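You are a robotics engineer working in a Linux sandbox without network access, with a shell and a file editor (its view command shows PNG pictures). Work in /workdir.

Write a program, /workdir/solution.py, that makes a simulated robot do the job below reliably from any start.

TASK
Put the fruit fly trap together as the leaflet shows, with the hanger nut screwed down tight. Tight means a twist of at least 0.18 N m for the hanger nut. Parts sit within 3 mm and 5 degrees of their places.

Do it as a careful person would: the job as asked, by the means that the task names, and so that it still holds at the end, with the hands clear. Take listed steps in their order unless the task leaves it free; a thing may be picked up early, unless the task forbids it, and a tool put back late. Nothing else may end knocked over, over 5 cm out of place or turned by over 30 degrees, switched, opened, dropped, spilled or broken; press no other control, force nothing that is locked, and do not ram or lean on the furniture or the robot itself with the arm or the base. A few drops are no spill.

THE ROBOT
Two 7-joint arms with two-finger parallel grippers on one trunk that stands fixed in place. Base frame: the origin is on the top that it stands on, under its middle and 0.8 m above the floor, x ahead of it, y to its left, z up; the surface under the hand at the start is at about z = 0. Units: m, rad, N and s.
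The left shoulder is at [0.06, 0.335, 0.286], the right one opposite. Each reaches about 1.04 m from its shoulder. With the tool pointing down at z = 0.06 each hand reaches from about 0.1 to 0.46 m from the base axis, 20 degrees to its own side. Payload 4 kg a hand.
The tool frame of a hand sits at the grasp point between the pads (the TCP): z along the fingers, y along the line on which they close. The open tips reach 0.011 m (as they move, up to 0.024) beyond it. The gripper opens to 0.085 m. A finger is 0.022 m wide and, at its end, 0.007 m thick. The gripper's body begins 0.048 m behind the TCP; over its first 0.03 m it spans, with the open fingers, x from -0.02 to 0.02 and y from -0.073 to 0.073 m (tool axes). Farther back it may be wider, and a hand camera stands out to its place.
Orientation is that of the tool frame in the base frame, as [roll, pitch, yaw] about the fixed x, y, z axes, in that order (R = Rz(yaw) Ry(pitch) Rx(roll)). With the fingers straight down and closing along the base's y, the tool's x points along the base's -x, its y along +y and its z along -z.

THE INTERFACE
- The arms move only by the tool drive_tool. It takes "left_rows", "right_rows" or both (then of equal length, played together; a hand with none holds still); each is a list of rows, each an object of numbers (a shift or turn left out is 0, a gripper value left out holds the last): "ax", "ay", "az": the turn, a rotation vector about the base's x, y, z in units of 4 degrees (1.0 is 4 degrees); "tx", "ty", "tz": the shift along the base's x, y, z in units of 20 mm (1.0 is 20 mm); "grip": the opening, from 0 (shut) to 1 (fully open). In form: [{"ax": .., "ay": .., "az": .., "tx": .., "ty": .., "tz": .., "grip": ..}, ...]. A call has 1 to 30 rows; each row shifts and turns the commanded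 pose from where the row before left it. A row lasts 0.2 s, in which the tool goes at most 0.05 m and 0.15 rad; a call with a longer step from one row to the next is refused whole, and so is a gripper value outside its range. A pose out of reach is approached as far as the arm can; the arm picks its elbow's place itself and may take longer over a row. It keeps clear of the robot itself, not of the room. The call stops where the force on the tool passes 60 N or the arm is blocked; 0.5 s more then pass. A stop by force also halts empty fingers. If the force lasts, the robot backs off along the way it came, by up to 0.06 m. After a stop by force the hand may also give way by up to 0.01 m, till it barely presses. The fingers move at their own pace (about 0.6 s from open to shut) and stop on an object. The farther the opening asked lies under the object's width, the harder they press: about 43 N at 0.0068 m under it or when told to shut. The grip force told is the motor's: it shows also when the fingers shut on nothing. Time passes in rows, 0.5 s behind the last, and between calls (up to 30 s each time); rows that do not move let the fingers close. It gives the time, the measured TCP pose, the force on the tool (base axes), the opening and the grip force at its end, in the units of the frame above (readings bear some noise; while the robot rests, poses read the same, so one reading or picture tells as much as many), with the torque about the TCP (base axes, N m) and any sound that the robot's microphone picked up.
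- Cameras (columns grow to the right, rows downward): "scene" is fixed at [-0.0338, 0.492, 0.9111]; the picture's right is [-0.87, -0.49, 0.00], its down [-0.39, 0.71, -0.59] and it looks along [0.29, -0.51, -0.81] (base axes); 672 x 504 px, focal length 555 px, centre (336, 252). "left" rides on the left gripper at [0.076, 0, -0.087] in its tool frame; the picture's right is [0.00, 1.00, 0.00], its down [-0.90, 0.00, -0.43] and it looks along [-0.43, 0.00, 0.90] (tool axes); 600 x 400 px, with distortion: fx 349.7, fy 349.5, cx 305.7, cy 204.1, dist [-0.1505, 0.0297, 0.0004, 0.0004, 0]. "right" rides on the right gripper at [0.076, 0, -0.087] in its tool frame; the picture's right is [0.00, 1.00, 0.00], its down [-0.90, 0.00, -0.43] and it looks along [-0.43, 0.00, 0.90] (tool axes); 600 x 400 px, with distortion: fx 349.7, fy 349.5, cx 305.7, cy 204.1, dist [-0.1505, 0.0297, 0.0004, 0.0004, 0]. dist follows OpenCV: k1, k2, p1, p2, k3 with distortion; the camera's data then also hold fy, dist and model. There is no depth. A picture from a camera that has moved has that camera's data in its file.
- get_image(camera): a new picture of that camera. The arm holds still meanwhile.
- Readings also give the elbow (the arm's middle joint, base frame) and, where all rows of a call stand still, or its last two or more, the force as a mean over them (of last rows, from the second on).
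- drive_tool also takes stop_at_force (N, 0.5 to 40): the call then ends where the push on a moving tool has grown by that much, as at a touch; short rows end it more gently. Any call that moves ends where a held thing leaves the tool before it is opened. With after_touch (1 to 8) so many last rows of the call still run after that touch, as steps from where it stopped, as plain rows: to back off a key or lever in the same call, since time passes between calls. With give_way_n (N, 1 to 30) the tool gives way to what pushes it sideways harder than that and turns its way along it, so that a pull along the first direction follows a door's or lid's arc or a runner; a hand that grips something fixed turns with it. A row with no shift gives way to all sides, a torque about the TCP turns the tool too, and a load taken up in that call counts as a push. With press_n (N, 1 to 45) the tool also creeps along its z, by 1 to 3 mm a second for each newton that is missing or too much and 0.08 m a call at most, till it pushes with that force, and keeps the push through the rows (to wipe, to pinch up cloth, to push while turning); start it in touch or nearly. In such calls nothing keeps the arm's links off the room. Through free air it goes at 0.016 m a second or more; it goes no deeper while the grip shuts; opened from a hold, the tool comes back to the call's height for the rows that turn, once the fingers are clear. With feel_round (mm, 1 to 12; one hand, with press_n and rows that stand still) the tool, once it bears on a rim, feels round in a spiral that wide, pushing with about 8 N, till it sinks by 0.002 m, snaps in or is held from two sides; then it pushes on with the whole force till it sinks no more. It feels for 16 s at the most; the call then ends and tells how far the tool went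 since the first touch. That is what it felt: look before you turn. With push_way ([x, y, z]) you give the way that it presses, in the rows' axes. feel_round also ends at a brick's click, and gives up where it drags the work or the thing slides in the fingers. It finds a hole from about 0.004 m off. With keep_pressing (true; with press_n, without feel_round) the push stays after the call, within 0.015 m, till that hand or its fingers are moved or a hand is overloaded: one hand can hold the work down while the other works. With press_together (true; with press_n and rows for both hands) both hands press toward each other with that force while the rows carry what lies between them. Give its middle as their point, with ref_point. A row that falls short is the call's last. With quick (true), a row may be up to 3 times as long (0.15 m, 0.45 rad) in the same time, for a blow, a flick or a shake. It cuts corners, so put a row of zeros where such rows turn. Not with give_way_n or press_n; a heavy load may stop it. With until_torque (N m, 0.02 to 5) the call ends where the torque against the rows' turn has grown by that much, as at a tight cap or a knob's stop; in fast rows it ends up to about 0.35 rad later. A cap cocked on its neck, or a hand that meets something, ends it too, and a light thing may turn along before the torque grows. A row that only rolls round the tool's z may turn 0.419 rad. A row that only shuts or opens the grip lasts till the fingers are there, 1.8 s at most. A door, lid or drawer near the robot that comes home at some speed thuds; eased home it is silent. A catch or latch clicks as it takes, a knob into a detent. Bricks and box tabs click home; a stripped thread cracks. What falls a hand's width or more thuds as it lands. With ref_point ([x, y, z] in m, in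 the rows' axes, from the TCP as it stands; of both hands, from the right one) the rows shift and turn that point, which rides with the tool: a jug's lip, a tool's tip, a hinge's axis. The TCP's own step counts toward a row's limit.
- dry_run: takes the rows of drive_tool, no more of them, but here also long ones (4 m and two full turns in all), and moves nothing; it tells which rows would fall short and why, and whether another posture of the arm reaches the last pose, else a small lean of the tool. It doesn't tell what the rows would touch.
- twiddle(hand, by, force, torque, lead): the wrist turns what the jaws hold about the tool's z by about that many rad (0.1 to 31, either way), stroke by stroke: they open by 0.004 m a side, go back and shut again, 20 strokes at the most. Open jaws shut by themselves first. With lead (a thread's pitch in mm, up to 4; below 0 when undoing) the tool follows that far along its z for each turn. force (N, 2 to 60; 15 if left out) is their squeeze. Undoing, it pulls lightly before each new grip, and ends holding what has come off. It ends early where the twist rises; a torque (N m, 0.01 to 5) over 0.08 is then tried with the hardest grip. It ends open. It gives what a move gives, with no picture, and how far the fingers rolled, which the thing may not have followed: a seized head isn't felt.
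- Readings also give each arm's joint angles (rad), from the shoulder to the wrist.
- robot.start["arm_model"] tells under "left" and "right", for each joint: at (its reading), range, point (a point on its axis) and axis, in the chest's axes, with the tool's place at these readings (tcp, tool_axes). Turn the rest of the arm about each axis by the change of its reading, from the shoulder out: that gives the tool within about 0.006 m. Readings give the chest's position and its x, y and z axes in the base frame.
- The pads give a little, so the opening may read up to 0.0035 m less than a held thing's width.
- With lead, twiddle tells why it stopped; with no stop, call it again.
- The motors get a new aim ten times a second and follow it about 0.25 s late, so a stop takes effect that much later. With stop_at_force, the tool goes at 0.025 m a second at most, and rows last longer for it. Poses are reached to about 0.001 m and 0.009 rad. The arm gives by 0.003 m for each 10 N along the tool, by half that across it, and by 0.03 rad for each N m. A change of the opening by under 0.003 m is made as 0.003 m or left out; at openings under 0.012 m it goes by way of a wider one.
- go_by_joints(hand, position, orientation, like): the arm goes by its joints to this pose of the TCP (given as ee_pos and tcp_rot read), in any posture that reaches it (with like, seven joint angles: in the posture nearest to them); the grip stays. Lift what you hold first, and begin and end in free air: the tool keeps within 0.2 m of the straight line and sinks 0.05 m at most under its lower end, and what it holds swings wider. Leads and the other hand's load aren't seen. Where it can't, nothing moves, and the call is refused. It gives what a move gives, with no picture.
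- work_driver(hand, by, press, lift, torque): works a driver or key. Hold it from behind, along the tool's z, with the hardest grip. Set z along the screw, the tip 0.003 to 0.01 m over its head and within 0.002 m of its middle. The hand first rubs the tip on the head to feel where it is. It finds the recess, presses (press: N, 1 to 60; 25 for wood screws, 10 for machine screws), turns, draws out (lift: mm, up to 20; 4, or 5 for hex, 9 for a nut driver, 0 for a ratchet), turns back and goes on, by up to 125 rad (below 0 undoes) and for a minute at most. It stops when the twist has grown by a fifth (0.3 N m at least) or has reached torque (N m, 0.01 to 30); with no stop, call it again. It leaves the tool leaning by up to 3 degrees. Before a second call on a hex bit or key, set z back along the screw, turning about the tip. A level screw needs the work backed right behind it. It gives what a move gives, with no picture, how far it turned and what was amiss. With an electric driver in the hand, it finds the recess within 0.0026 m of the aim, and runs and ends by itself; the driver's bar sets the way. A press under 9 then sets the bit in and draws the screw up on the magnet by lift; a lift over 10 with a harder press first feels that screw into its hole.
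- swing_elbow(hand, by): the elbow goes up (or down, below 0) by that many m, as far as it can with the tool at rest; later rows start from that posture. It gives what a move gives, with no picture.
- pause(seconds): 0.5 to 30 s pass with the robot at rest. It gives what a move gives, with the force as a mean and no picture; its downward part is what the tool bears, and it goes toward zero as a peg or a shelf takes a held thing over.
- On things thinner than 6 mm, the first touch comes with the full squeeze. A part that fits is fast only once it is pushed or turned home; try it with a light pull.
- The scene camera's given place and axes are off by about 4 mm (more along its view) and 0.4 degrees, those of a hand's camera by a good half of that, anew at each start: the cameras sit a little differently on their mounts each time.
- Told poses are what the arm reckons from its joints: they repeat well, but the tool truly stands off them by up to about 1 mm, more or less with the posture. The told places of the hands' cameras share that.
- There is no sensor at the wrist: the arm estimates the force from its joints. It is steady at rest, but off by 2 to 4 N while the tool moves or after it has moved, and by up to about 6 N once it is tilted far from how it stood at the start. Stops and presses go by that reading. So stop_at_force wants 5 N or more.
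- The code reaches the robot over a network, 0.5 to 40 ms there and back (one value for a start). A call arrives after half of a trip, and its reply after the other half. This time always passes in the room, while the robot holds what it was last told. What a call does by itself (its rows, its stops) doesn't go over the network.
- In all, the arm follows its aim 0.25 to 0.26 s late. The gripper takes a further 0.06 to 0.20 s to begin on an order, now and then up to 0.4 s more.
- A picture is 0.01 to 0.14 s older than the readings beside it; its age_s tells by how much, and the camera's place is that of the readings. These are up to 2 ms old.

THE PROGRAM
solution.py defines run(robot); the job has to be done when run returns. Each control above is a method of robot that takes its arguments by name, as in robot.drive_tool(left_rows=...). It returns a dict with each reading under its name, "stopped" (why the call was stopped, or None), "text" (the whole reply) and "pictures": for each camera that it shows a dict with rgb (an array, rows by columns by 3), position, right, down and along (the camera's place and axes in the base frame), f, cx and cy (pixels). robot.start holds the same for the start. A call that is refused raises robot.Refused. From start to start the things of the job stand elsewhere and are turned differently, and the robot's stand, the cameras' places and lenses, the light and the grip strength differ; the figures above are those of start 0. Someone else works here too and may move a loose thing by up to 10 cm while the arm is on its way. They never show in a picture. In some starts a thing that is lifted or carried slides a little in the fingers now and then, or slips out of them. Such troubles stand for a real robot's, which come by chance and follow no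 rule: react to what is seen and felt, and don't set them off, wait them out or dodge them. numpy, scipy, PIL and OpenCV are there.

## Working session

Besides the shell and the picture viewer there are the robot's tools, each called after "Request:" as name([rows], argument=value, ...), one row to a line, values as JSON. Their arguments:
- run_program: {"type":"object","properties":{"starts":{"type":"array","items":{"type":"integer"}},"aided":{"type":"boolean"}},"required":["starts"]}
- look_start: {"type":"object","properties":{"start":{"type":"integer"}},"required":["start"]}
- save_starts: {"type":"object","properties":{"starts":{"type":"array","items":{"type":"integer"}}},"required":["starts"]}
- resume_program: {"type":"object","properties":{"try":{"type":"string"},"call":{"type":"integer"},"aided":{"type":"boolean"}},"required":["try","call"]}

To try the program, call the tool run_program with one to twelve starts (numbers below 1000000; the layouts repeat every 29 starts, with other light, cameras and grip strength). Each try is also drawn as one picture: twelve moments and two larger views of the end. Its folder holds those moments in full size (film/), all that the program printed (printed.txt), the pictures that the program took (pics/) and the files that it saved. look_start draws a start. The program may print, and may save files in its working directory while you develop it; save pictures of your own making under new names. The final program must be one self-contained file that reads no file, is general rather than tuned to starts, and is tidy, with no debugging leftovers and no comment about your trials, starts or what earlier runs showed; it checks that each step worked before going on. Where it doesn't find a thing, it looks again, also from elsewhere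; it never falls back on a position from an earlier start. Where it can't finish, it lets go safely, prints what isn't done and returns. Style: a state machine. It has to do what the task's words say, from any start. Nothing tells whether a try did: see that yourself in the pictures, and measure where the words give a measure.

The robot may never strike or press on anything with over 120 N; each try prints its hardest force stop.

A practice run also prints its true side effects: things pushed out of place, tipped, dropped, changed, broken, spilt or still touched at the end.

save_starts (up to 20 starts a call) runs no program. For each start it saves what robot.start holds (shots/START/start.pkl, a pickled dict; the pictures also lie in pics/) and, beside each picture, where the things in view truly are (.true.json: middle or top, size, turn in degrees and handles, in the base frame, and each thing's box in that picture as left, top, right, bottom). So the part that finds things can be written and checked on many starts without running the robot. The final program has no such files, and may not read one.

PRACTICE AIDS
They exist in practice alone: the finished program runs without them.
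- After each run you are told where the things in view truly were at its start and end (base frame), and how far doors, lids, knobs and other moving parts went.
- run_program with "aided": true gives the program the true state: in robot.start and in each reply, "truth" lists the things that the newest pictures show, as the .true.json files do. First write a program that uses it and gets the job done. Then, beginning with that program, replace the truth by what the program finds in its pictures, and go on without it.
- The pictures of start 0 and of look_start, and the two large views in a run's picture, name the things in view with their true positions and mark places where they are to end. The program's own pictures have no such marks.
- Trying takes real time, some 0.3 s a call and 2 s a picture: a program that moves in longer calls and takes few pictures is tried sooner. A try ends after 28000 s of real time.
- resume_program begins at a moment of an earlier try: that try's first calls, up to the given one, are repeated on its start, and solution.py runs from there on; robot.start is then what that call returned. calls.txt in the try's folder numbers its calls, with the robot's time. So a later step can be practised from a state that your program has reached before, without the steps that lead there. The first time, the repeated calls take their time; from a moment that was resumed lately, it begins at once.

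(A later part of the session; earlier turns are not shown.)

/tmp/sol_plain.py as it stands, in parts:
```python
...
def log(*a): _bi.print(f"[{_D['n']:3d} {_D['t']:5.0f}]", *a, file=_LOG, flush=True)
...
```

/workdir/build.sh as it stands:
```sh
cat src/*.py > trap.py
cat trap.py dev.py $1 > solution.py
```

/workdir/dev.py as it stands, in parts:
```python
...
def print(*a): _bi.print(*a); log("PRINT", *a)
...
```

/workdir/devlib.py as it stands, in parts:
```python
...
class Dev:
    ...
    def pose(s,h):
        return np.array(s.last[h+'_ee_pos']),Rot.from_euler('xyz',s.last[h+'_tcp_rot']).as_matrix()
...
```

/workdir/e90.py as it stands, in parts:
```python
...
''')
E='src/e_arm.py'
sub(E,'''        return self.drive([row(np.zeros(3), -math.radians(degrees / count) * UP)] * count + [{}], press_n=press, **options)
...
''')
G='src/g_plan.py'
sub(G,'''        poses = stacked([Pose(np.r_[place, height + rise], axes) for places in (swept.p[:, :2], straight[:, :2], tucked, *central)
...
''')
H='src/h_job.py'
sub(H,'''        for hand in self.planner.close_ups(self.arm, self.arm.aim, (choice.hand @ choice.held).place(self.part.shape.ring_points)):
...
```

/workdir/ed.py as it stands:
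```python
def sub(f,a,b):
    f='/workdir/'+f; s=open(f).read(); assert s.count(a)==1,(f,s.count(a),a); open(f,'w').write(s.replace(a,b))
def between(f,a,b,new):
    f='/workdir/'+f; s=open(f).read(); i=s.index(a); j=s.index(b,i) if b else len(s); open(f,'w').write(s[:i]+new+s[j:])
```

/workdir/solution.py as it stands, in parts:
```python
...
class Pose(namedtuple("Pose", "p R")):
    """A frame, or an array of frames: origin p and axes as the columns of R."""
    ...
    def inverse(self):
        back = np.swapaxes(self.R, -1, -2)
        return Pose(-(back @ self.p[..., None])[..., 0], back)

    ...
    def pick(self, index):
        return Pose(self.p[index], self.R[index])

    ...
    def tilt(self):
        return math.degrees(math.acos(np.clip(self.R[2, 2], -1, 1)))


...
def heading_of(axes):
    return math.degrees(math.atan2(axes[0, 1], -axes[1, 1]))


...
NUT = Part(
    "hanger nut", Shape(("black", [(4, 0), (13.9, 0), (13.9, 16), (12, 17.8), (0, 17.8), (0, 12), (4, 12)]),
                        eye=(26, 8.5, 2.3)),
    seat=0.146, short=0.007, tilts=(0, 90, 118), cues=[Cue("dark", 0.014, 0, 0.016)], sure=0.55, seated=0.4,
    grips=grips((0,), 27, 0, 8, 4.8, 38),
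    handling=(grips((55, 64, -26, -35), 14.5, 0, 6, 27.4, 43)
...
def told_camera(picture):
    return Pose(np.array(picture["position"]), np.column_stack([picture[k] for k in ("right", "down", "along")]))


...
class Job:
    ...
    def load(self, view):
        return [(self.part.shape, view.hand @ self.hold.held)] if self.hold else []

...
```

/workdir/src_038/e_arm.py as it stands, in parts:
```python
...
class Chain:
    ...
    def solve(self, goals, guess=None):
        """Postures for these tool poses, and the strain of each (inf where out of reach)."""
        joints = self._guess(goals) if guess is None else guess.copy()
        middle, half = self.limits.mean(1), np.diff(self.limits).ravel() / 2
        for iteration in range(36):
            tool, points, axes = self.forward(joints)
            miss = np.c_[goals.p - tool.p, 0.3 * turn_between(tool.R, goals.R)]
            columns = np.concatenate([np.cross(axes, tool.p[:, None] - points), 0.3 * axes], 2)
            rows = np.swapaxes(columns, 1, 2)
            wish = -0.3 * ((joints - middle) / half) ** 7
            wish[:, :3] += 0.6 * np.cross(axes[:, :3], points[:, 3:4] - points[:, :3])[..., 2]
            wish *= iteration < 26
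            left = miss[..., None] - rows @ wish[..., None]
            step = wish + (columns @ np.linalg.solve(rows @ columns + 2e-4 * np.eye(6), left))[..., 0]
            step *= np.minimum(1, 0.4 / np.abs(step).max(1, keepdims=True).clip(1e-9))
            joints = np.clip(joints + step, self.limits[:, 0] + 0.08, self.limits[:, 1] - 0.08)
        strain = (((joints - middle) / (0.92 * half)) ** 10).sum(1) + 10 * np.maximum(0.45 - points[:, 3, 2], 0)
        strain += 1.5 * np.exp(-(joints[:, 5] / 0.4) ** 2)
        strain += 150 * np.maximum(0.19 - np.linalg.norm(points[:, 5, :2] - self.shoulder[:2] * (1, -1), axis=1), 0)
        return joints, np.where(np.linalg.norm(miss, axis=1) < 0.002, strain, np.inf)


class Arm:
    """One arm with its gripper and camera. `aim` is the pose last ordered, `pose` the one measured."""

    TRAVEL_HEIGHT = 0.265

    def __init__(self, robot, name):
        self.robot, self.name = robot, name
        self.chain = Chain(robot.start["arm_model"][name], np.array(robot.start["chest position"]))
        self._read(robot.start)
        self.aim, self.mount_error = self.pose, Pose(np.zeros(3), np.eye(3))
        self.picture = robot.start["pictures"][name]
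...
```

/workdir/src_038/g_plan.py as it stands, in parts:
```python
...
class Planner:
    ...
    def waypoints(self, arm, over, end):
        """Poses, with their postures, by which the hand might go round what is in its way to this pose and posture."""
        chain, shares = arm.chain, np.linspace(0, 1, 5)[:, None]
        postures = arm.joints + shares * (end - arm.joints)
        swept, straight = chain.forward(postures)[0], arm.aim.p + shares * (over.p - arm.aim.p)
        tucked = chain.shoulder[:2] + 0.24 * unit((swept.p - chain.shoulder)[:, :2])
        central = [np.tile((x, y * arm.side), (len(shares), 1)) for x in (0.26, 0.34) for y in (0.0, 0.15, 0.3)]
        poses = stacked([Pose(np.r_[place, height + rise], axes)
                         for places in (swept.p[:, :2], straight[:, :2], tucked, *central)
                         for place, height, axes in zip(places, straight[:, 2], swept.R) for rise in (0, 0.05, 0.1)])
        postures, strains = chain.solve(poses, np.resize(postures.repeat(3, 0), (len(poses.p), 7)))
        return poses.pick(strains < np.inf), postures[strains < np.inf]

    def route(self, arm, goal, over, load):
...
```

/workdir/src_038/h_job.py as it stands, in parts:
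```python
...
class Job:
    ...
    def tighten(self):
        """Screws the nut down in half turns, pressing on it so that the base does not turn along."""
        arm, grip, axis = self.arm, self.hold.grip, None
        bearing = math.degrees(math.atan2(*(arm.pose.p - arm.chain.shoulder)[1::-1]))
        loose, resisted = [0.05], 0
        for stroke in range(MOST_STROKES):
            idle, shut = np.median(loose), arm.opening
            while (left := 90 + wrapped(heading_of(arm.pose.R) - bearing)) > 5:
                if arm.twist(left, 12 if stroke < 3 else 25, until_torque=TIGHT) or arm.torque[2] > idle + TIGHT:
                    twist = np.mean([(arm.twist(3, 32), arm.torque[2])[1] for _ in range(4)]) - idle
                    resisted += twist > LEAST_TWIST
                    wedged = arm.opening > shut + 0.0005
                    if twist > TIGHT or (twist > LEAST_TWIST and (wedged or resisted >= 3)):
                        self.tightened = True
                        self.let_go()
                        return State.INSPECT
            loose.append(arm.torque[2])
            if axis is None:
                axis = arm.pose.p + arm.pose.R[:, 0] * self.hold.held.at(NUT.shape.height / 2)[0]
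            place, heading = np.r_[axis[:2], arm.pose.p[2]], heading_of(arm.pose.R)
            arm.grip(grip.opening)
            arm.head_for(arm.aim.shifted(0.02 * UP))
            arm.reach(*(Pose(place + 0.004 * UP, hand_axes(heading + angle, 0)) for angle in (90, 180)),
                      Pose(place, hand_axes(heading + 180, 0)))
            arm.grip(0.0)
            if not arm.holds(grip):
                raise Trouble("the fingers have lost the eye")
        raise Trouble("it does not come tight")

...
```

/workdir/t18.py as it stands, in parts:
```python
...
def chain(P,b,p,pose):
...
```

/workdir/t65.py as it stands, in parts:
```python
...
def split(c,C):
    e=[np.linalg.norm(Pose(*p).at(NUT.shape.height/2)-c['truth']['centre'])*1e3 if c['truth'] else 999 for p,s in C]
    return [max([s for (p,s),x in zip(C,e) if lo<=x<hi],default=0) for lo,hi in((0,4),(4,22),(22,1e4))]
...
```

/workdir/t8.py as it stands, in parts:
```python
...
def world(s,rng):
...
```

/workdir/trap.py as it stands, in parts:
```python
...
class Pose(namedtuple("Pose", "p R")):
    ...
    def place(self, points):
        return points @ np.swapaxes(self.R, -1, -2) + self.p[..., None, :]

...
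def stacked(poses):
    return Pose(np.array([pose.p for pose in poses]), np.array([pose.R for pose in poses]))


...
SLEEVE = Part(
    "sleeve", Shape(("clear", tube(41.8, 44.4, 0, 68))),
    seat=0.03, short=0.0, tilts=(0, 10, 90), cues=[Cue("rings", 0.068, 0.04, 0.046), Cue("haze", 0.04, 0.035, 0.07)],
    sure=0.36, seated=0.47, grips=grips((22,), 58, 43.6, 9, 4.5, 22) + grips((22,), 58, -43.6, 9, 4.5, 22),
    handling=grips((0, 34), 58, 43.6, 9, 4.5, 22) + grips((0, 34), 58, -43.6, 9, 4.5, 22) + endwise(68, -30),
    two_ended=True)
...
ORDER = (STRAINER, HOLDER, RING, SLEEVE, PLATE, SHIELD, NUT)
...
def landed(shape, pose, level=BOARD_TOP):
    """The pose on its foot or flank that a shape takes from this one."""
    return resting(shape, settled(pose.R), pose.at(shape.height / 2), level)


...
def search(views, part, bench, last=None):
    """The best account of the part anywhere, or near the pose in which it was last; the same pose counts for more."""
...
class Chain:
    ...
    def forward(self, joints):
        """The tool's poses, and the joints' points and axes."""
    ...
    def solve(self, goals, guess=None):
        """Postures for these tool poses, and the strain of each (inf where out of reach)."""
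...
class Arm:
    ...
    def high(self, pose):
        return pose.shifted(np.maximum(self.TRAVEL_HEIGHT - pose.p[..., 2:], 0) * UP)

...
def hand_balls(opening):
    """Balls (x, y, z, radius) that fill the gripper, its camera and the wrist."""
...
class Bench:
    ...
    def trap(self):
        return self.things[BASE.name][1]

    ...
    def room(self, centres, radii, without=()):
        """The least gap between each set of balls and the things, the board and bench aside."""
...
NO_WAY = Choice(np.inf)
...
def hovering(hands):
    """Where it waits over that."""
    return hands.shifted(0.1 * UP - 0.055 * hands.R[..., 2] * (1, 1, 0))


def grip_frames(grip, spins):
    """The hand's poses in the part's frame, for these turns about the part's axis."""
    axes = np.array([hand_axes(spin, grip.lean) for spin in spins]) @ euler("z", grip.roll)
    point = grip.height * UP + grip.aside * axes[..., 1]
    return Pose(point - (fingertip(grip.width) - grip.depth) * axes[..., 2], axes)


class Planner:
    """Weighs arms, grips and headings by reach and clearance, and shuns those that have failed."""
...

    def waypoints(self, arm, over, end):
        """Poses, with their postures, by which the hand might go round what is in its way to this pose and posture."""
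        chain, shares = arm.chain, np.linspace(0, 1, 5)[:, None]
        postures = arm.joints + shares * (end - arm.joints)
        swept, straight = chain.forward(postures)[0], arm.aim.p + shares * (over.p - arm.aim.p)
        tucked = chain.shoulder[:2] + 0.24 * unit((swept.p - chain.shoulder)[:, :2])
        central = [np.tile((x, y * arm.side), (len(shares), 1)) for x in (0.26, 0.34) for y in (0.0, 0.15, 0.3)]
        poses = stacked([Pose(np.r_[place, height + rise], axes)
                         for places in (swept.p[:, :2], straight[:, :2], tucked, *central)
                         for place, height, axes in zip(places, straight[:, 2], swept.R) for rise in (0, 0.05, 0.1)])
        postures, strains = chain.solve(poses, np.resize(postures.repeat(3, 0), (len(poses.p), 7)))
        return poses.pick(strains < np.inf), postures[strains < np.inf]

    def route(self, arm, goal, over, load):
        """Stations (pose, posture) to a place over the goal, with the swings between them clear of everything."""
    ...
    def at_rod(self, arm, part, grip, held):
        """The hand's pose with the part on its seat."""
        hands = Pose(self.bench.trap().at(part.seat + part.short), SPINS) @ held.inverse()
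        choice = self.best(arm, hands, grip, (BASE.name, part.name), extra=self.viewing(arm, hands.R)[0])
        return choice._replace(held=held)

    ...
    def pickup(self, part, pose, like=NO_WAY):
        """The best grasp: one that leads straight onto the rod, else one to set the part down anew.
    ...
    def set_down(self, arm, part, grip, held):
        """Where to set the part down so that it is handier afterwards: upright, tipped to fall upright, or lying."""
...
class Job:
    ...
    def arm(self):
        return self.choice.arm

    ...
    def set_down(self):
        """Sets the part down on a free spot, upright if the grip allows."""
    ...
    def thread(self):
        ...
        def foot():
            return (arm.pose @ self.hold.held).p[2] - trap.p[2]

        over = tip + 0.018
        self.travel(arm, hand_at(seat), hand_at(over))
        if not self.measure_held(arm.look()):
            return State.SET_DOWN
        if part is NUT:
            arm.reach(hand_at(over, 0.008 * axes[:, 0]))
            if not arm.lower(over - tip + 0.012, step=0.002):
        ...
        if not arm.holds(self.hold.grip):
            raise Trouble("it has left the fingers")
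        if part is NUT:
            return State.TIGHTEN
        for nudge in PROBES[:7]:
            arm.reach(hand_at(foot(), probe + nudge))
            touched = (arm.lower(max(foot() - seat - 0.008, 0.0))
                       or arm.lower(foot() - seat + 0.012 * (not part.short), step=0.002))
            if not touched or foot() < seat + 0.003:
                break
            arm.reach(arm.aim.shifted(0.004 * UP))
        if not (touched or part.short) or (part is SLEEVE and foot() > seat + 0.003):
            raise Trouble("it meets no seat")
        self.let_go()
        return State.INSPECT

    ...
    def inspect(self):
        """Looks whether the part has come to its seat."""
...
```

```bash
cd /workdir; export OMP_NUM_THREADS=1; cat > e91.py <<'EOF'
from ed import *
E='src/e_arm.py'
between(E,'''        strain = (((joints - middle)''','''

class Arm:''','''        reached = np.linalg.norm(miss, axis=1) < 0.002
        return joints, np.where(reached, self._strain((joints - middle) / half, joints[:, 5], points), np.inf)

    def _strain(self, travel, wrist_bend, points):
        """Counts against joints near their ends, a straight wrist, a low elbow, and coming near the robot itself."""
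        elbow, wrist = points[:, 3], points[:, 5]
        forearm = np.linspace(elbow, (elbow + wrist) / 2, 6)
        from_mast = np.hypot(np.maximum(forearm[..., 0], 0), forearm[..., 1]).min(0)
        from_other_arm = np.linalg.norm(wrist[:, :2] - self.shoulder[:2] * (1, -1), axis=1)
        strain = ((travel / 0.92) ** 10).sum(1) + 1.5 * np.exp(-(wrist_bend / 0.4) ** 2)
        strain += 10 * np.maximum(0.45 - elbow[:, 2], 0) + 150 * np.maximum(0.19 - from_other_arm, 0)
        return np.where(from_mast > 0.075, strain + 40 * np.maximum(0.11 - from_mast, 0), np.inf)
''')
H='src/h_job.py'
sub(H,'''                        self.tightened = True
''','''                        print(f"{NUT.name}: takes a twist of {twist:.2f} N m")
                        self.tightened = True
''')
EOF
python e91.py; sh build.sh; cp trap_038.py solution.py; (timeout 500 python t8.py 0 15 > t8_new_a.txt 2>&1 &); timeout 500 python t8.py 15 29 > t8_new_b.txt 2>&1; sleep 15; cat t8_new_a.txt t8_new_b.txt > t8_new.txt; wc -l t8_new.txt; grep -c -E "NONE|NOSPOT" t8_new.txt; python - <<'EOF'
import re
for a,b in zip(open('/workdir/t8_old.txt'),open('/workdir/t8_new.txt')):
    A,B=(re.sub(r' \d+s$','',l.strip()).split(' | ') for l in (a,b))
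    for x,y in zip(A[1:],B[1:]):
        if x!=y: print(A[0],x,' => ',y)
EOF
```

```text
29 t8_new.txt
0
4: nut 8.4 l g-75 h160 >(0.25,-0.15,t20) 1.7 r g0 h92  =>  nut 8.4 l g-75 h160 >(0.22,-0.07,t90) 4.5 l g64 h15 >(0.23,0.18,t0) 0.3 r g0 h167
5: dis 0.9 r g37 h-75  =>  dis 1.0 r g37 h-90
6: nut 9.6 r g90 h104 >(0.19,0.15,t90) 4.7 l g64 h-105 >(0.18,-0.12,t0) 0.4 l g0 h-88  =>  nut 9.6 r g90 h104 >(0.19,0.15,t90) 4.7 l g64 h-105 >(0.19,0.13,t20) 4.5 r g-26 h30 >(0.18,-0.12,t0) 0.5 l g0 h-73
8: nut 6.4 l g64 h118 >(0.26,-0.15,t0) 0.3 l g0 h170  =>  nut 6.4 l g64 h118 >(0.23,0.18,t0) 0.6 r g0 h65
9: nut 4.6 l g64 h-47 >(0.26,-0.14,t0) 0.4 l g0 h-128  =>  nut 4.6 l g64 h-47 >(0.24,0.18,t0) 0.4 r g0 h127
10: dis 0.9 r g37 h-75  =>  dis 0.9 r g37 h-90
10: nut 4.7 l g55 h-16 >(0.23,-0.17,t0) 0.4 l g0 h-143  =>  nut 4.7 l g55 h-16 >(0.26,-0.09,t0) 0.5 l g0 h-83
11: dis 1.0 r g37 h-60  =>  dis 1.1 r g37 h-90
11: rin 1.7 l g46 h173  =>  rin 2.4 r g55 h-7
11: nut 5.8 l g-35 h-134 >(0.31,0.01,t0) 0.6 r g0 h120  =>  nut 5.8 l g-35 h-134 >(0.31,0.01,t0) 0.6 r g0 h135
13: nut 5.4 l g64 h-49 >(0.31,-0.14,t0) 0.4 l g0 h154  =>  nut 5.4 l g64 h-49 >(0.24,0.13,t20) 2.5 r g0 h-175
14: nut 4.6 l g-35 h119 >(0.31,-0.10,t0) 0.4 l g0 h-100  =>  nut 4.6 l g-35 h119 >(0.23,0.18,t0) 0.5 r g0 h95
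15: nut 8.1 l g64 h-111 >(0.24,0.13,t20) 2.0 r g0 h-167  =>  nut 8.1 l g64 h-111 >(0.24,0.13,t20) 2.3 r g0 h-167
17: nut 8.5 l g64 h-56 >(0.26,-0.14,t20) 4.3 l g55 h-135 >(0.26,-0.15,t0) 0.3 l g0 h-166  =>  nut 8.5 l g64 h-56 >(0.26,-0.14,t20) 4.3 l g55 h-135 >(0.31,-0.20,t0) 0.8 l g0 h134
18: dis 0.9 r g37 h-90  =>  dis 0.9 r g37 h-105
18: nut 8.9 r g133 h144 >(0.26,-0.18,t90) 5.0 r g-35 h105 >(0.26,-0.20,t0) 0.4 l g0 h-141  =>  nut 8.9 r g133 h144 >(0.26,-0.21,t90) 4.3 r g55 h105 >(0.26,-0.20,t0) 0.4 l g0 h-156
19: dis 0.9 r g37 h-90  =>  dis 0.9 r g37 h-105
19: nut 8.7 r g133 h151 >(0.26,-0.18,t90) 5.0 r g-35 h105 >(0.26,-0.20,t0) 0.5 l g0 h-103  =>  nut 8.7 r g133 h151 >(0.26,-0.21,t90) 4.3 r g55 h105 >(0.26,-0.20,t0) 0.5 l g0 h-118
21: nut 4.9 l g55 h-79 >(0.28,0.18,t0) 0.3 r g0 h169  =>  nut 4.9 l g55 h-79 >(0.26,-0.20,t0) 0.4 l g0 h169
22: nut 8.7 l g120 h132 >(0.25,0.18,t90) 4.4 r g64 h-165 >(0.21,-0.20,t0) 0.4 l g0 h156  =>  nut 8.7 l g120 h132 >(0.20,-0.12,t90) 8.1 l g90 h-180 >(0.26,-0.13,t90) 7.8 r g64 h-90 >(0.24,0.18,t20) 4.4 r g55 h135 >(0.21,-0.20,t0)
23: nut 6.9 r g-26 h70 >(0.31,-0.10,t0) 0.3 l g0 h-110  =>  nut 7.8 r g-26 h70 >(0.31,-0.10,t0) 0.3 l g0 h-110
24: nut 8.5 l g120 h119 >(0.25,0.18,t90) 4.4 r g64 h-165 >(0.26,-0.15,t0) 0.3 l g0 h-167  =>  nut 8.5 l g120 h119 >(0.32,-0.08,t90) 4.5 l g64 h-135 >(0.23,0.18,t0) 0.3 r g0 h148
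25: rin 4.9 l g68 h-2 >(0.18,-0.20,t0) 0.8 l g37 h-150  =>  rin 4.9 l g68 h-2 >(0.21,-0.27,t0) 0.9 l g37 h-135
26: nut 5.0 r g64 h177 >(0.26,-0.14,t0) 0.3 l g0 h170  =>  nut 5.4 r g64 h177 >(0.26,-0.14,t0) 0.3 l g0 h170
28: nut 9.2 r g-90 h127 >(0.22,0.13,t90) 4.5 l g64 h-15 >(0.31,-0.15,t0) 0.4 l g0 h159  =>  nut 9.2 r g-90 h127 >(0.22,0.13,t90) 4.5 l g64 h-15 >(0.24,0.13,t20) 2.4 r g0 h-170
```

```bash
cd /workdir; export OMP_NUM_THREADS=1; cat > e92.py <<'EOF'
from ed import *
E='src/e_arm.py'
sub(E,'''        return np.where(from_mast > 0.075, strain + 40 * np.maximum(0.11 - from_mast, 0), np.inf)
''','''        return strain + np.clip(40 * (0.1 - from_mast), 0, 1.5)
''')
G='src/g_plan.py'
sub(G,'''        return poses.pick(strains < np.inf), postures[strains < np.inf]
''','''        easy = (strains < np.inf) & (strains < max(1.5, np.median(strains)))
        return poses.pick(easy), postures[easy]
''')
EOF
python e92.py; sh build.sh; cp trap_038.py solution.py; (timeout 500 python t8.py 0 15 > t8_new_a.txt 2>&1 &); timeout 500 python t8.py 15 29 > t8_new_b.txt 2>&1; sleep 15; cat t8_new_a.txt t8_new_b.txt > t8_new.txt; wc -l t8_new.txt; grep -c -E "NONE|NOSPOT" t8_new.txt; for f in t8_old.txt t8_new.txt; do echo $f set-downs $(grep -o '>(' $f | wc -l) tipped $(grep -o 't20)' $f | wc -l); done; python - <<'EOF'
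import re
for a,b in zip(open('/workdir/t8_old.txt'),open('/workdir/t8_new.txt')):
    A,B=(re.sub(r' \d+s$','',l.strip()).split(' | ') for l in (a,b))
    for x,y in zip(A[1:],B[1:]):
        if x!=y and '>' in x+y: print(A[0],x,' => ',y)
EOF
```

```text
29 t8_new.txt
0
t8_old.txt set-downs 35 tipped 3
t8_new.txt set-downs 36 tipped 4
4: nut 8.4 l g-75 h160 >(0.25,-0.15,t20) 1.7 r g0 h92  =>  nut 8.4 l g-75 h160 >(0.22,-0.07,t90) 4.5 l g64 h15 >(0.23,0.18,t0) 0.3 r g0 h167
8: nut 6.4 l g64 h118 >(0.26,-0.15,t0) 0.3 l g0 h170  =>  nut 6.4 l g64 h118 >(0.23,0.18,t0) 0.6 r g0 h65
9: nut 4.6 l g64 h-47 >(0.26,-0.14,t0) 0.4 l g0 h-128  =>  nut 4.6 l g64 h-47 >(0.24,0.18,t0) 0.4 r g0 h127
10: nut 4.7 l g55 h-16 >(0.23,-0.17,t0) 0.4 l g0 h-143  =>  nut 4.7 l g55 h-16 >(0.26,-0.09,t0) 0.5 l g0 h-83
11: nut 5.8 l g-35 h-134 >(0.31,0.01,t0) 0.6 r g0 h120  =>  nut 5.8 l g-35 h-134 >(0.31,0.01,t0) 0.6 r g0 h135
13: nut 5.4 l g64 h-49 >(0.31,-0.14,t0) 0.4 l g0 h154  =>  nut 5.4 l g64 h-49 >(0.24,0.13,t20) 2.3 r g0 h-175
14: nut 4.6 l g-35 h119 >(0.31,-0.10,t0) 0.4 l g0 h-100  =>  nut 4.6 l g-35 h119 >(0.23,0.18,t0) 0.5 r g0 h95
15: nut 8.1 l g64 h-111 >(0.24,0.13,t20) 2.0 r g0 h-167  =>  nut 8.1 l g64 h-111 >(0.24,0.13,t20) 2.1 r g0 h-167
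17: nut 8.5 l g64 h-56 >(0.26,-0.14,t20) 4.3 l g55 h-135 >(0.26,-0.15,t0) 0.3 l g0 h-166  =>  nut 8.5 l g64 h-56 >(0.26,-0.14,t20) 4.3 l g55 h-135 >(0.31,-0.20,t0) 0.8 l g0 h134
18: nut 8.9 r g133 h144 >(0.26,-0.18,t90) 5.0 r g-35 h105 >(0.26,-0.20,t0) 0.4 l g0 h-141  =>  nut 8.9 r g133 h144 >(0.26,-0.21,t90) 4.3 r g55 h105 >(0.26,-0.20,t0) 0.4 l g0 h-156
19: nut 8.7 r g133 h151 >(0.26,-0.18,t90) 5.0 r g-35 h105 >(0.26,-0.20,t0) 0.5 l g0 h-103  =>  nut 8.7 r g133 h151 >(0.26,-0.21,t90) 4.3 r g55 h105 >(0.26,-0.20,t0) 0.5 l g0 h-118
21: nut 4.9 l g55 h-79 >(0.28,0.18,t0) 0.3 r g0 h169  =>  nut 4.9 l g55 h-79 >(0.26,-0.20,t0) 0.4 l g0 h169
22: nut 8.7 l g120 h132 >(0.25,0.18,t90) 4.4 r g64 h-165 >(0.21,-0.20,t0) 0.4 l g0 h156  =>  nut 8.7 l g120 h132 >(0.25,0.18,t90) 5.7 r g64 h-165 >(0.21,-0.20,t0) 0.4 l g0 h156
23: nut 6.9 r g-26 h70 >(0.31,-0.10,t0) 0.3 l g0 h-110  =>  nut 7.4 r g-26 h70 >(0.31,-0.10,t0) 0.3 l g0 h-110
24: nut 8.5 l g120 h119 >(0.25,0.18,t90) 4.4 r g64 h-165 >(0.26,-0.15,t0) 0.3 l g0 h-167  =>  nut 8.5 l g120 h119 >(0.32,-0.08,t90) 4.5 l g64 h-135 >(0.23,0.18,t0) 0.3 r g0 h148
25: rin 4.9 l g68 h-2 >(0.18,-0.20,t0) 0.8 l g37 h-150  =>  rin 4.9 l g68 h-2 >(0.21,-0.27,t0) 0.9 l g37 h-135
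26: nut 5.0 r g64 h177 >(0.26,-0.14,t0) 0.3 l g0 h170  =>  nut 5.2 r g64 h177 >(0.26,-0.14,t0) 0.3 l g0 h170
28: nut 9.2 r g-90 h127 >(0.22,0.13,t90) 4.5 l g64 h-15 >(0.31,-0.15,t0) 0.4 l g0 h159  =>  nut 9.2 r g-90 h127 >(0.22,0.13,t90) 4.5 l g64 h-15 >(0.24,0.13,t20) 2.2 r g0 h-170
```

```bash
cd /workdir; export OMP_NUM_THREADS=1; cat > t94.py <<'EOF'
import glob,json,cv2,numpy as np,trap as T
CAM=T.Pose(np.array([0.076,0,-0.087]),np.column_stack([[0,1,0],[-0.9026,0,-0.4305],[-0.4305,0,0.9026]]))
tiles=[]
for s,xy in {106:(.235,.055),101:(.285,.055),103:(.285,.055)}.items():
    got=[]
    for f in sorted(glob.glob(f'runs/038_start{s}/pics/*.png')):
        if 'scene' in f: continue
        j=json.load(open(f[:-4]+'.json')); cam=T.told_camera(j); hand=cam@CAM.inverse(); lean=180-hand.tilt(); d=np.linalg.norm(hand.p[:2]-xy)
        if abs(lean-22)<2.6 and .03<d<.06 and .23<hand.p[2]<.262:
            print(s,f.split('/')[-1],'lean %.1f'%lean,'head %.0f'%T.heading_of(hand.R),(hand.p*1e3).round(1))
            t=cv2.resize(cv2.imread(f),(480,320),interpolation=cv2.INTER_AREA); cv2.putText(t,f'{s} {f.split("/")[-1][:3]}',(5,20),0,.6,(0,255,255),2); got.append(t)
    tiles.append(np.hstack((got+[np.zeros((320,480,3),np.uint8)]*3)[:3]))
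cv2.imwrite('v/a.png',np.vstack(tiles))
EOF
python t94.py; grep -h -A14 "STATE thread sleeve" runs/039_start106/log.txt runs/039_start101/log.txt | cut -c1-150 | head -32
```

```text
106 220_right.png lean 23.6 head 150 [222.3  16.6 260.3]
106 271_right.png lean 22.8 head 180 [243.8  14.8 260.3]
101 222_right.png lean 22.7 head 120 [324.5  70.3 260.4]
101 273_right.png lean 21.8 head 150 [311.2  87.6 259.8]
103 221_right.png lean 23.4 head 135 [323.4  79.1 259.9]
[219   468] STATE thread sleeve right 22 cost 0.1 cpu 71 real 618 board 
[220   471]    go_by r   [219.7, 16.7, 264.4] h150 F [1.7, 0.1, 0.4] Tz -0.17 op 0.0048 
[222   472]   fit in_the_hand [48] sleeve sup 0.62 [235.7, 56.8, 191.8] t0.2 
[224   478]    drive r {'stop_at_force': 6}  [219.5, 15.9, 225.7] h150 F [0.7, -2.0, 0.1] Tz -0.31 op 0.0048 
[226   484]    drive r {'stop_at_force': 6}  [219.6, 16.7, 125.8] h150 F [-1.1, -0.7, -0.6] Tz -0.23 op 0.0048 
[227   485]    drive r {'stop_at_force': 6}  [219.9, 16.4, 119.0] h150 F [-0.6, -1.2, 1.4] Tz -0.27 op 0.0048 stopped in row 6 (right hand): the force
[228   486]    drive r {'stop_at_force': 6}  [220.0, 16.2, 119.0] h150 F [-0.7, -1.4, 1.8] Tz -0.27 op 0.0048 stopped in row 3 (right hand): the force
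[229   487]    drive r  grip [220.1, 16.0, 118.9] h150 F [-0.2, -1.6, 0.8] Tz -0.33 op 0.0218 
[229   487] STATE inspect sleeve right 22 cost 0.1 cpu 72 real 655 board 
[234   493]   fit find_trap [49, 50] moved 0.4 [235.4, 56.6, 15.0] 
[234   493]   fit on_the_rod [49, 50] sleeve sup 0.87 [235.0, 56.8, 45.0] t0.2 
[234   493] PRINT sleeve: in place
[234   493] STATE approach entry plate right 22 cost 0.1 cpu 75 real 667 board [239.6, 56.8]
[235   499]    go_by r   [234.9, -94.9, 264.8] h150 F [1.0, -0.7, 0.6] Tz -0.4 op 0.0218 
[237   505]    drive r {'stop_at_force': 12}  [234.6, -95.0, 154.4] h150 F [0.4, -2.1, 2.3] Tz -0.32 op 0.0218 
--
[211   455] STATE thread sleeve right 22 cost 0.1 cpu 88 real 624 board 
[212   458]    go_by r   [269.6, 11.9, 264.7] h150 F [0.6, 0.7, -0.2] Tz 0.04 op 0.0052 
[214   459]   fit in_the_hand [48] sleeve sup 0.46 [281.9, 53.3, 192.6] t3.8 
[216   466]    drive r {'stop_at_force': 6}  [268.0, 12.5, 224.3] h150 F [0.1, 0.6, 1.9] Tz 0.27 op 0.0052 
[218   471]    drive r {'stop_at_force': 6}  [268.8, 12.6, 124.6] h150 F [-0.1, 0.8, 0.7] Tz 0.15 op 0.0052 
[219   473]    drive r {'stop_at_force': 6}  [268.1, 12.4, 119.1] h150 F [0.9, 2.1, 2.0] Tz 0.36 op 0.0052 stopped in row 6 (right hand): the force on
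[220   474]    drive r {'stop_at_force': 6}  [268.3, 12.4, 119.2] h150 F [1.3, 2.1, 2.1] Tz 0.32 op 0.0052 stopped in row 3 (right hand): the force on
[221   475]    drive r  grip [268.2, 12.3, 119.0] h150 F [1.6, 2.2, 1.2] Tz 0.33 op 0.022 
[221   475] STATE inspect sleeve right 22 cost 0.1 cpu 89 real 656 board 
[226   481]   fit find_trap [49, 50] moved 0.0 [284.8, 52.9, 15.0] 
[226   481]   fit on_the_rod [49, 50] sleeve sup 0.72 [285.0, 52.5, 45.5] t0.4 
[226   481] PRINT sleeve: in place
[226   481] STATE approach entry plate right 22 cost 0.1 cpu 92 real 665 board [283.3, 55.9]
[227   488]    go_by r   [297.4, -119.4, 265.6] h120 F [2.7, 1.5, 0.4] Tz 0.28 op 0.022 
[229   494]    drive r {'stop_at_force': 12}  [297.1, -118.9, 154.4] h120 F [0.2, 1.5, 0.7] Tz 0.08 op 0.022 
```

View /workdir/v/a.png

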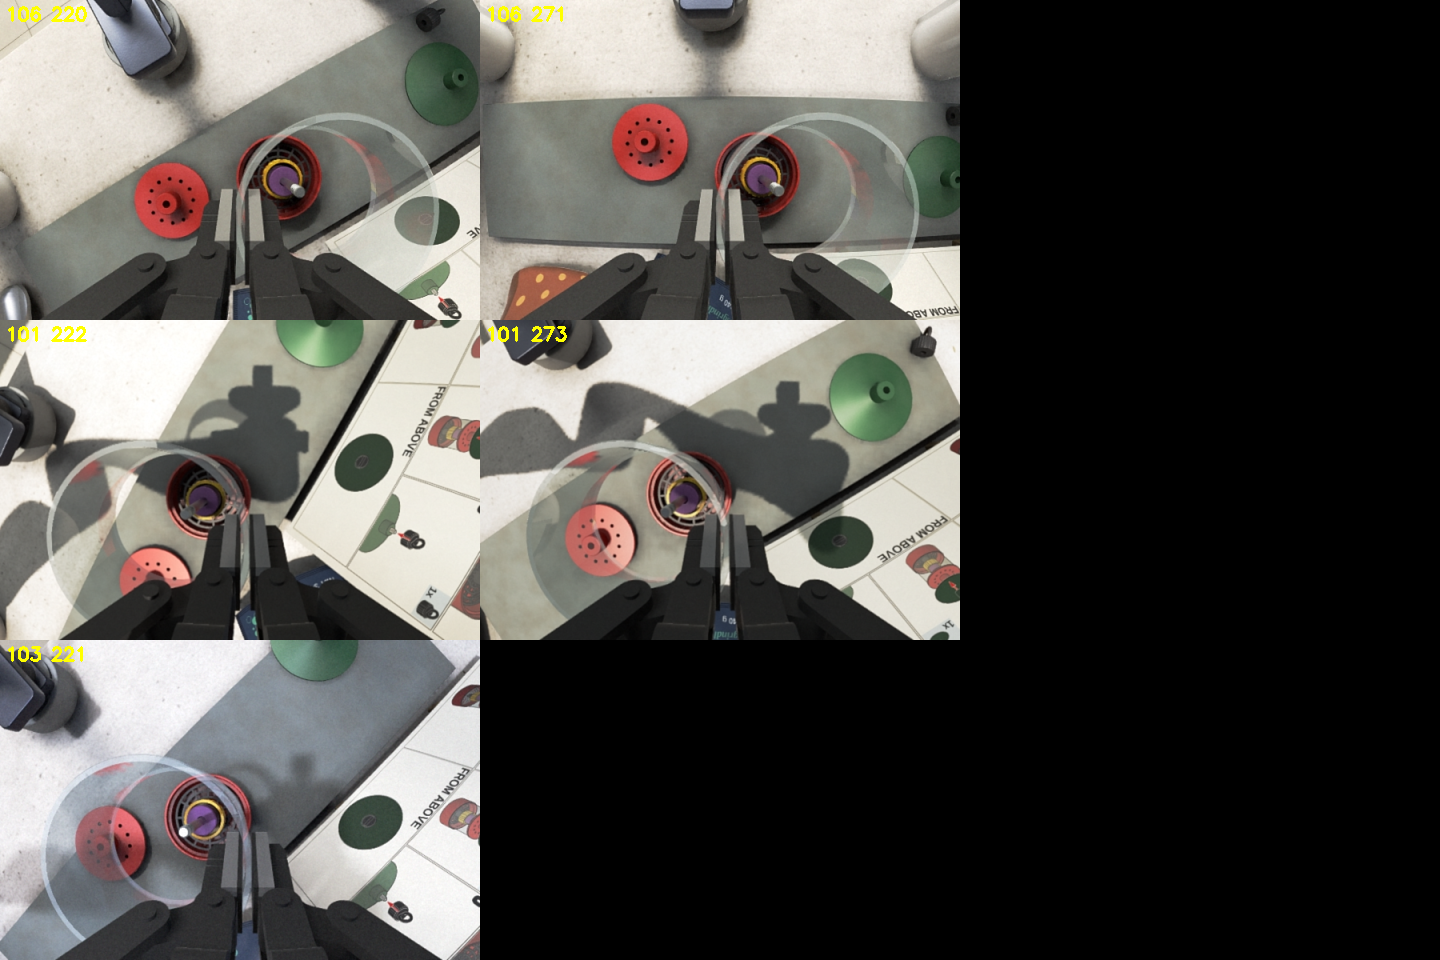

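```bash
cd /workdir; export OMP_NUM_THREADS=1; cat > t95.py <<'EOF'
import re,glob,pickle,numpy as np
out=[]
for f in sorted(glob.glob('runs/03[0-269]_*/log.txt')):
    L=open(f).read().split('\n')
    for i in [i for i,l in enumerate(L) if 'STATE thread sleeve' in l]:
        j=next((k for k in range(i+1,len(L)) if 'STATE' in L[k]),len(L)); B=L[i:j]
        m=[re.search(r'fit \w+ \[(\d+)\] sleeve sup ([\d.]+) \[([-\d.]+), ([-\d.]+), ([-\d.]+)\].* t([\d.]+)',l) for l in B]; m=[x for x in m if x]
        if not m: continue
        m=m[-1]; v=pickle.load(open(f[:-7]+'v%03d.pkl'%int(m[1]),'rb')); drop=v['hand'][0][2]*1e3-float(m[5])
        z=[float(re.search(r', ([-\d.]+)\] h',l)[1]) for l in B if 'stopped' in l and 'stop_at_force' in l]
        after=next((l for l in L[j:] if 'PRINT' in l),'')
        out.append('%s d%.1f t%s: %s %s'%(f[5:-8].replace('_start',':'),drop,m[6],' '.join('%.1f'%(x-drop-45) for x in z[1::2]),'' if 'in place' in after else after[17:70]))
print('\n'.join(out))
EOF
python t95.py | paste - - | cut -c1-200; for s in 101 103 106; do awk '{t=$2; if(p) d=t-p; p=t; if($1>=221 && $1<=262) printf "%.1f ",d}' runs/038_start$s/calls.txt; echo; done
```

```text
030:10 d83.8 t0.9: -2.7 -3.5 	030:11 d83.8 t1.6: -5.5 -5.6 
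030:12 d83.3 t0.2:  	030:13 d81.9 t0.2: -3.9 -4.6 
030:15 d84.6 t0.2:  	030:18 d81.4 t0.4:  
030:19 d81.5 t1.0:  	030:2 d82.4 t0.8:  
030:4 d81.4 t0.9:  	030:5 d82.1 t0.5:  
030:9 d83.4 t0.5:  	031:13 d81.9 t0.7: -11.2 
031:16 d82.6 t0.1: -8.8 	031:21 d84.2 t0.6: -9.8 
031:24 d83.6 t1.1: -10.1 	031:26 d82.1 t0.5: -1.1 -1.1 0.2 -1.2 -2.3  sleeve, inspect: it is not on the trap
031:26 d81.3 t0.8: -14.6  sleeve, inspect: it is not on the trap	031:28 d83.1 t0.7: -9.2 
031:5 d84.0 t0.2: -10.2 	032:13 d75.7 t13.6: -2.1 
032:17 d77.6 t12.4: -4.4 	032:18 d76.1 t12.7: 3.2 2.8 1.8 1.7 2.5 4.2 5.1 
032:18 d80.3 t13.1:  	032:18 d77.5 t12.1: -3.1 
032:22 d75.7 t12.9: -1.9 	032:30 d77.2 t12.2: -3.1 
032:33 d78.5 t12.2: -4.6 	032:35 d75.3 t12.8: 2.7 1.1  sleeve, inspect: it sits 4.0 mm and 5 degrees off it
032:35 d79.3 t13.8: -7.4  sleeve, inspect: it is not on the trap	032:38 d78.2 t13.1: -3.6 
032:39 d74.6 t12.7: -1.8 	032:41 d81.5 t13.4: -7.9 
032:5 d77.1 t13.1: -2.2 	032:52 d72.5 t12.7: 2.7 1.9 4.4 4.5 3.4 2.6 2.2 
032:52 d76.8 t12.5: -3.1 	036:31 d73.0 t0.3: 0.5 
036:32 d73.1 t0.2: 1.0 	036:34 d72.7 t1.0: 5.1 4.2 6.7 5.8 5.0 4.9 4.7 
036:34 d73.3 t0.8: 1.0 	036:36 d72.5 t0.1: 1.7 
036:37 d71.6 t0.8: 3.1 3.0 3.0 2.7 	036:44 d70.8 t0.9: 3.1 
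036:47 d76.4 t0.5: 0.2 	036:48 d73.3 t1.0: 1.0 
036:51 d73.9 t0.2: 0.1 	036:56 d73.4 t0.4: 0.9 
036:64 d70.8 t0.4: 5.1 7.2 5.4 5.5 2.4 	036:68 d72.3 t0.9: 1.7 
039:100 d74.2 t0.4: 0.6 	039:101 d72.4 t3.8: 1.8 
039:102 d71.4 t1.0: 2.4 	039:106 d73.5 t0.2: 0.5 
039:109 d73.0 t0.5: 0.6 	039:110 d70.8 t0.2: 2.9 
1.3 0.9 0.9 0.9 1.4 1.3 0.9 0.7 1.9 3.1 1.0 0.0 2.1 0.0 4.1 0.9 1.1 0.1 1.7 4.5 0.9 4.7 1.4 1.2 0.9 0.9 1.0 1.4 1.2 0.9 0.9 0.9 1.3 1.3 0.9 1.0 0.9 1.3 1.4 0.9 0.9 0.9 
0.9 0.9 0.9 1.6 1.2 0.9 0.7 1.9 1.7 1.6 0.9 0.0 2.1 0.0 3.9 0.9 0.0 1.6 4.5 0.9 4.8 1.7 1.2 1.1 1.9 1.4 0.0 2.1 0.0 7.6 0.9 5.3 1.3 0.9 0.0 1.2 0.0 2.7 1.1 3.1 3.1 0.0 
1.2 0.9 0.9 0.9 1.5 1.1 1.0 0.6 2.0 2.3 1.2 0.9 0.0 2.1 0.0 4.5 0.8 0.9 0.0 1.7 4.4 0.9 4.8 1.4 1.1 0.9 0.9 0.9 1.3 1.1 0.9 0.9 0.9 1.3 1.1 0.9 0.9 0.9 1.1 1.2 0.9 0.9 
```

```bash
cd /workdir; export OMP_NUM_THREADS=1; cat > e93.py <<'EOF'
from ed import *
H='src/h_job.py'
sub(H,'''            return (arm.pose @ self.hold.held).p[2] - trap.p[2]

''','''            return (arm.pose @ self.hold.held).p[2] - trap.p[2]

        def seated():
            """Going by the part's measured place in the fingers, or by the height at which it was gripped."""
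            as_gripped = arm.pose.p[2] - grip_frames(self.hold.grip, (0,)).p[0, 2] - trap.p[2]
            return min(foot(), as_gripped) < seat + 0.003

''')
sub(H,'''            if not touched or foot() < seat + 0.003:
''','''            if not touched or seated():
''')
sub(H,'''(part is SLEEVE and foot() > seat + 0.003):''','''(part is SLEEVE and not seated()):''')
EOF
python e93.py; sh build.sh; python -c "
import trap as T
for p in T.ORDER: print(p.name,[round(T.grip_frames(g,(0,)).p[0,2]*1e3,1) for g in p.grips])"; awk 'length>120' trap.py | wc -l; (timeout 500 python -u mock.py 13 > mk13.txt 2>&1 &) ; timeout 500 python -u mock.py 23 slide:sleeve:2 > mk23.txt 2>&1; sleep 25; cp trap_038.py solution.py; grep -v "swing\|threaded" mk13.txt mk23.txt; grep -c BUG mk/13/log.txt mk/23/log.txt; diff trap_038.py trap.py
```

```text
strainer disc [np.float64(32.5), np.float64(31.0)]
lure holder [np.float64(26.7), np.float64(25.3), np.float64(23.7)]
lure ring [np.float64(39.6), np.float64(38.0), np.float64(36.1)]
sleeve [np.float64(72.5), np.float64(72.5)]
entry plate [np.float64(39.3), np.float64(37.8)]
rain shield [np.float64(44.3), np.float64(42.9)]
hanger nut [np.float64(43.6)]
0
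mk13.txt:strainer disc: in place
mk13.txt:lure holder: in place
mk13.txt:lure ring: in place
mk13.txt:sleeve: in place
mk13.txt:entry plate: in place
mk13.txt:rain shield: in place
mk13.txt:** miss hanger nut e 7.90
mk13.txt:** miss hanger nut e 7.90
mk13.txt:hanger nut: takes a twist of 0.47 N m
mk13.txt:hanger nut: in place
mk13.txt:The trap is together and the hanger nut is tight.
mk13.txt:13 t 757 on 7 turns 2060 pics 74 calls 412 cpu 100
mk23.txt:strainer disc: in place
mk23.txt:lure holder: in place
mk23.txt:lure ring: in place
mk23.txt:** slid
mk23.txt:sleeve: in place
mk23.txt:entry plate: in place
mk23.txt:rain shield: in place
mk23.txt:** miss hanger nut e 7.93
mk23.txt:** miss hanger nut e 7.93
mk23.txt:hanger nut: takes a twist of 0.48 N m
mk23.txt:hanger nut: in place
mk23.txt:The trap is together and the hanger nut is tight.
mk23.txt:23 t 742 on 7 turns 2062 pics 74 calls 407 cpu 102
mk/13/log.txt:0
mk/23/log.txt:0
767,770c767,778
<         strain = (((joints - middle) / (0.92 * half)) ** 10).sum(1) + 10 * np.maximum(0.45 - points[:, 3, 2], 0)
<         strain += 1.5 * np.exp(-(joints[:, 5] / 0.4) ** 2)
<         strain += 150 * np.maximum(0.19 - np.linalg.norm(points[:, 5, :2] - self.shoulder[:2] * (1, -1), axis=1), 0)
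<         return joints, np.where(np.linalg.norm(miss, axis=1) < 0.002, strain, np.inf)
---
>         reached = np.linalg.norm(miss, axis=1) < 0.002
>         return joints, np.where(reached, self._strain((joints - middle) / half, joints[:, 5], points), np.inf)
> 
>     def _strain(self, travel, wrist_bend, points):
>         """Counts against joints near their ends, a straight wrist, a low elbow, and coming near the robot itself."""
>         elbow, wrist = points[:, 3], points[:, 5]
>         forearm = np.linspace(elbow, (elbow + wrist) / 2, 6)
>         from_mast = np.hypot(np.maximum(forearm[..., 0], 0), forearm[..., 1]).min(0)
>         from_other_arm = np.linalg.norm(wrist[:, :2] - self.shoulder[:2] * (1, -1), axis=1)
>         strain = ((travel / 0.92) ** 10).sum(1) + 1.5 * np.exp(-(wrist_bend / 0.4) ** 2)
>         strain += 10 * np.maximum(0.45 - elbow[:, 2], 0) + 150 * np.maximum(0.19 - from_other_arm, 0)
>         return strain + np.clip(40 * (0.1 - from_mast), 0, 1.5)
1095c1103,1104
<         return poses.pick(strains < np.inf), postures[strains < np.inf]
---
>         easy = (strains < np.inf) & (strains < max(1.5, np.median(strains)))
>         return poses.pick(easy), postures[easy]
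1583a1593,1597
>         def seated():
>             """Going by the part's measured place in the fingers, or by the height at which it was gripped."""
>             as_gripped = arm.pose.p[2] - grip_frames(self.hold.grip, (0,)).p[0, 2] - trap.p[2]
>             return min(foot(), as_gripped) < seat + 0.003
> 
1611c1625
<             if not touched or foot() < seat + 0.003:
---
>             if not touched or seated():
1614c1628
<         if not (touched or part.short) or (part is SLEEVE and foot() > seat + 0.003):
---
>         if not (touched or part.short) or (part is SLEEVE and not seated()):
1631a1646
>                         print(f"{NUT.name}: takes a twist of {twist:.2f} N m")
```

```bash
cd /workdir; export OMP_NUM_THREADS=1; cat > t96.py <<'EOF'
from t8 import *
import inspect,textwrap,trap
src=textwrap.dedent(inspect.getsource(Planner.waypoints)).replace("(strains < np.inf) & (strains < max(1.5, np.median(strains)))","strains < np.inf"); ns=dict(vars(trap)); exec(src,ns); OLD,NEW=ns['waypoints'],Planner.waypoints
n=0; res=[]
for s in range(int(sys.argv[1]),int(sys.argv[2])):
    arms,b,P=world(s,np.random.default_rng(s))
    def park(a): a.aim=a.pose=a.parking; a.joints=a.chain.solve(stacked([a.parking]))[0][0]
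    def go(a,goal,over,load):
        r=[]
        for w in (OLD,NEW):
            Planner.waypoints=w
            try: st=P.route(a,goal,over,load)
            except Trouble: r.append((-99,0)); st=None; continue
            balls=np.vstack([hand_balls(a.opening),np.c_[load,np.zeros(len(load))]]); J=np.array([a.joints]+[p for _,p in st])
            T_,pts,_=a.chain.forward(np.linspace(J[:-1],J[1:],12).reshape(-1,7)); fa=np.linspace(pts[:,3],pts[:,5],9)
            r.append((round(1e3*min(b.room(T_.place(balls[:,:3]),balls[:,3]).min(),.025)),round(1e3*np.hypot(np.maximum(fa[...,0],0),fa[...,1]).min())))
        res.append(r)
        if r[1][0]<min(r[0][0]-4,12): print(s,p.name,r)
        if st: a.aim=a.pose=over; a.joints=st[-1][1]
    for a in arms: park(a)
    for p in ORDER:
        if p.name not in b.things: continue
        pose=b.things[p.name][1]
        for k in range(4):
            c=P.pickup(p,pose)
            if c.cost==np.inf: break
            for a in arms:
                if a is not c.arm and not a.parked: go(a,a.parking,a.parking,np.empty((0,3)))
            a=c.arm; go(a,c.hand,a.high(hovering(c.hand)),np.empty((0,3))); load=c.held.place(p.shape.ring_points[::5])
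            e=P.at_rod(a,p,c.grip,c.held) if c.grip in p.grips else NO_WAY
            if e.cost<np.inf: go(a,e.hand,a.high(e.hand),load); break
            e=P.set_down(a,p,c.grip,c.held); go(a,e.hand,a.high(hovering(e.hand)),load); pose=landed(p.shape,e.hand@c.held)
        del b.things[p.name]
R=np.array(res); print(len(R),'routes; refused old/new',(R[:,:,0]==-99).sum(0),'tight',(R[:,:,0]<5).sum(0),'near mast',(R[:,:,1]<75).sum(0))
EOF
(timeout 560 python t96.py 0 15 > a.txt 2>&1 &); timeout 560 python t96.py 15 29; sleep 20; cat a.txt
```

```text
239 routes; refused old/new [0 0] tight [2 2] near mast [7 6]
249 routes; refused old/new [0 0] tight [0 0] near mast [8 8]
```

```bash
cd /workdir; sh build.sh; cp trap.py solution.py; cp trap.py trap_040.py; cp -r src src_040; md5sum solution.py
```

```text
b94c7139d69a84ceb4129bc1d484a9b1  solution.py
```

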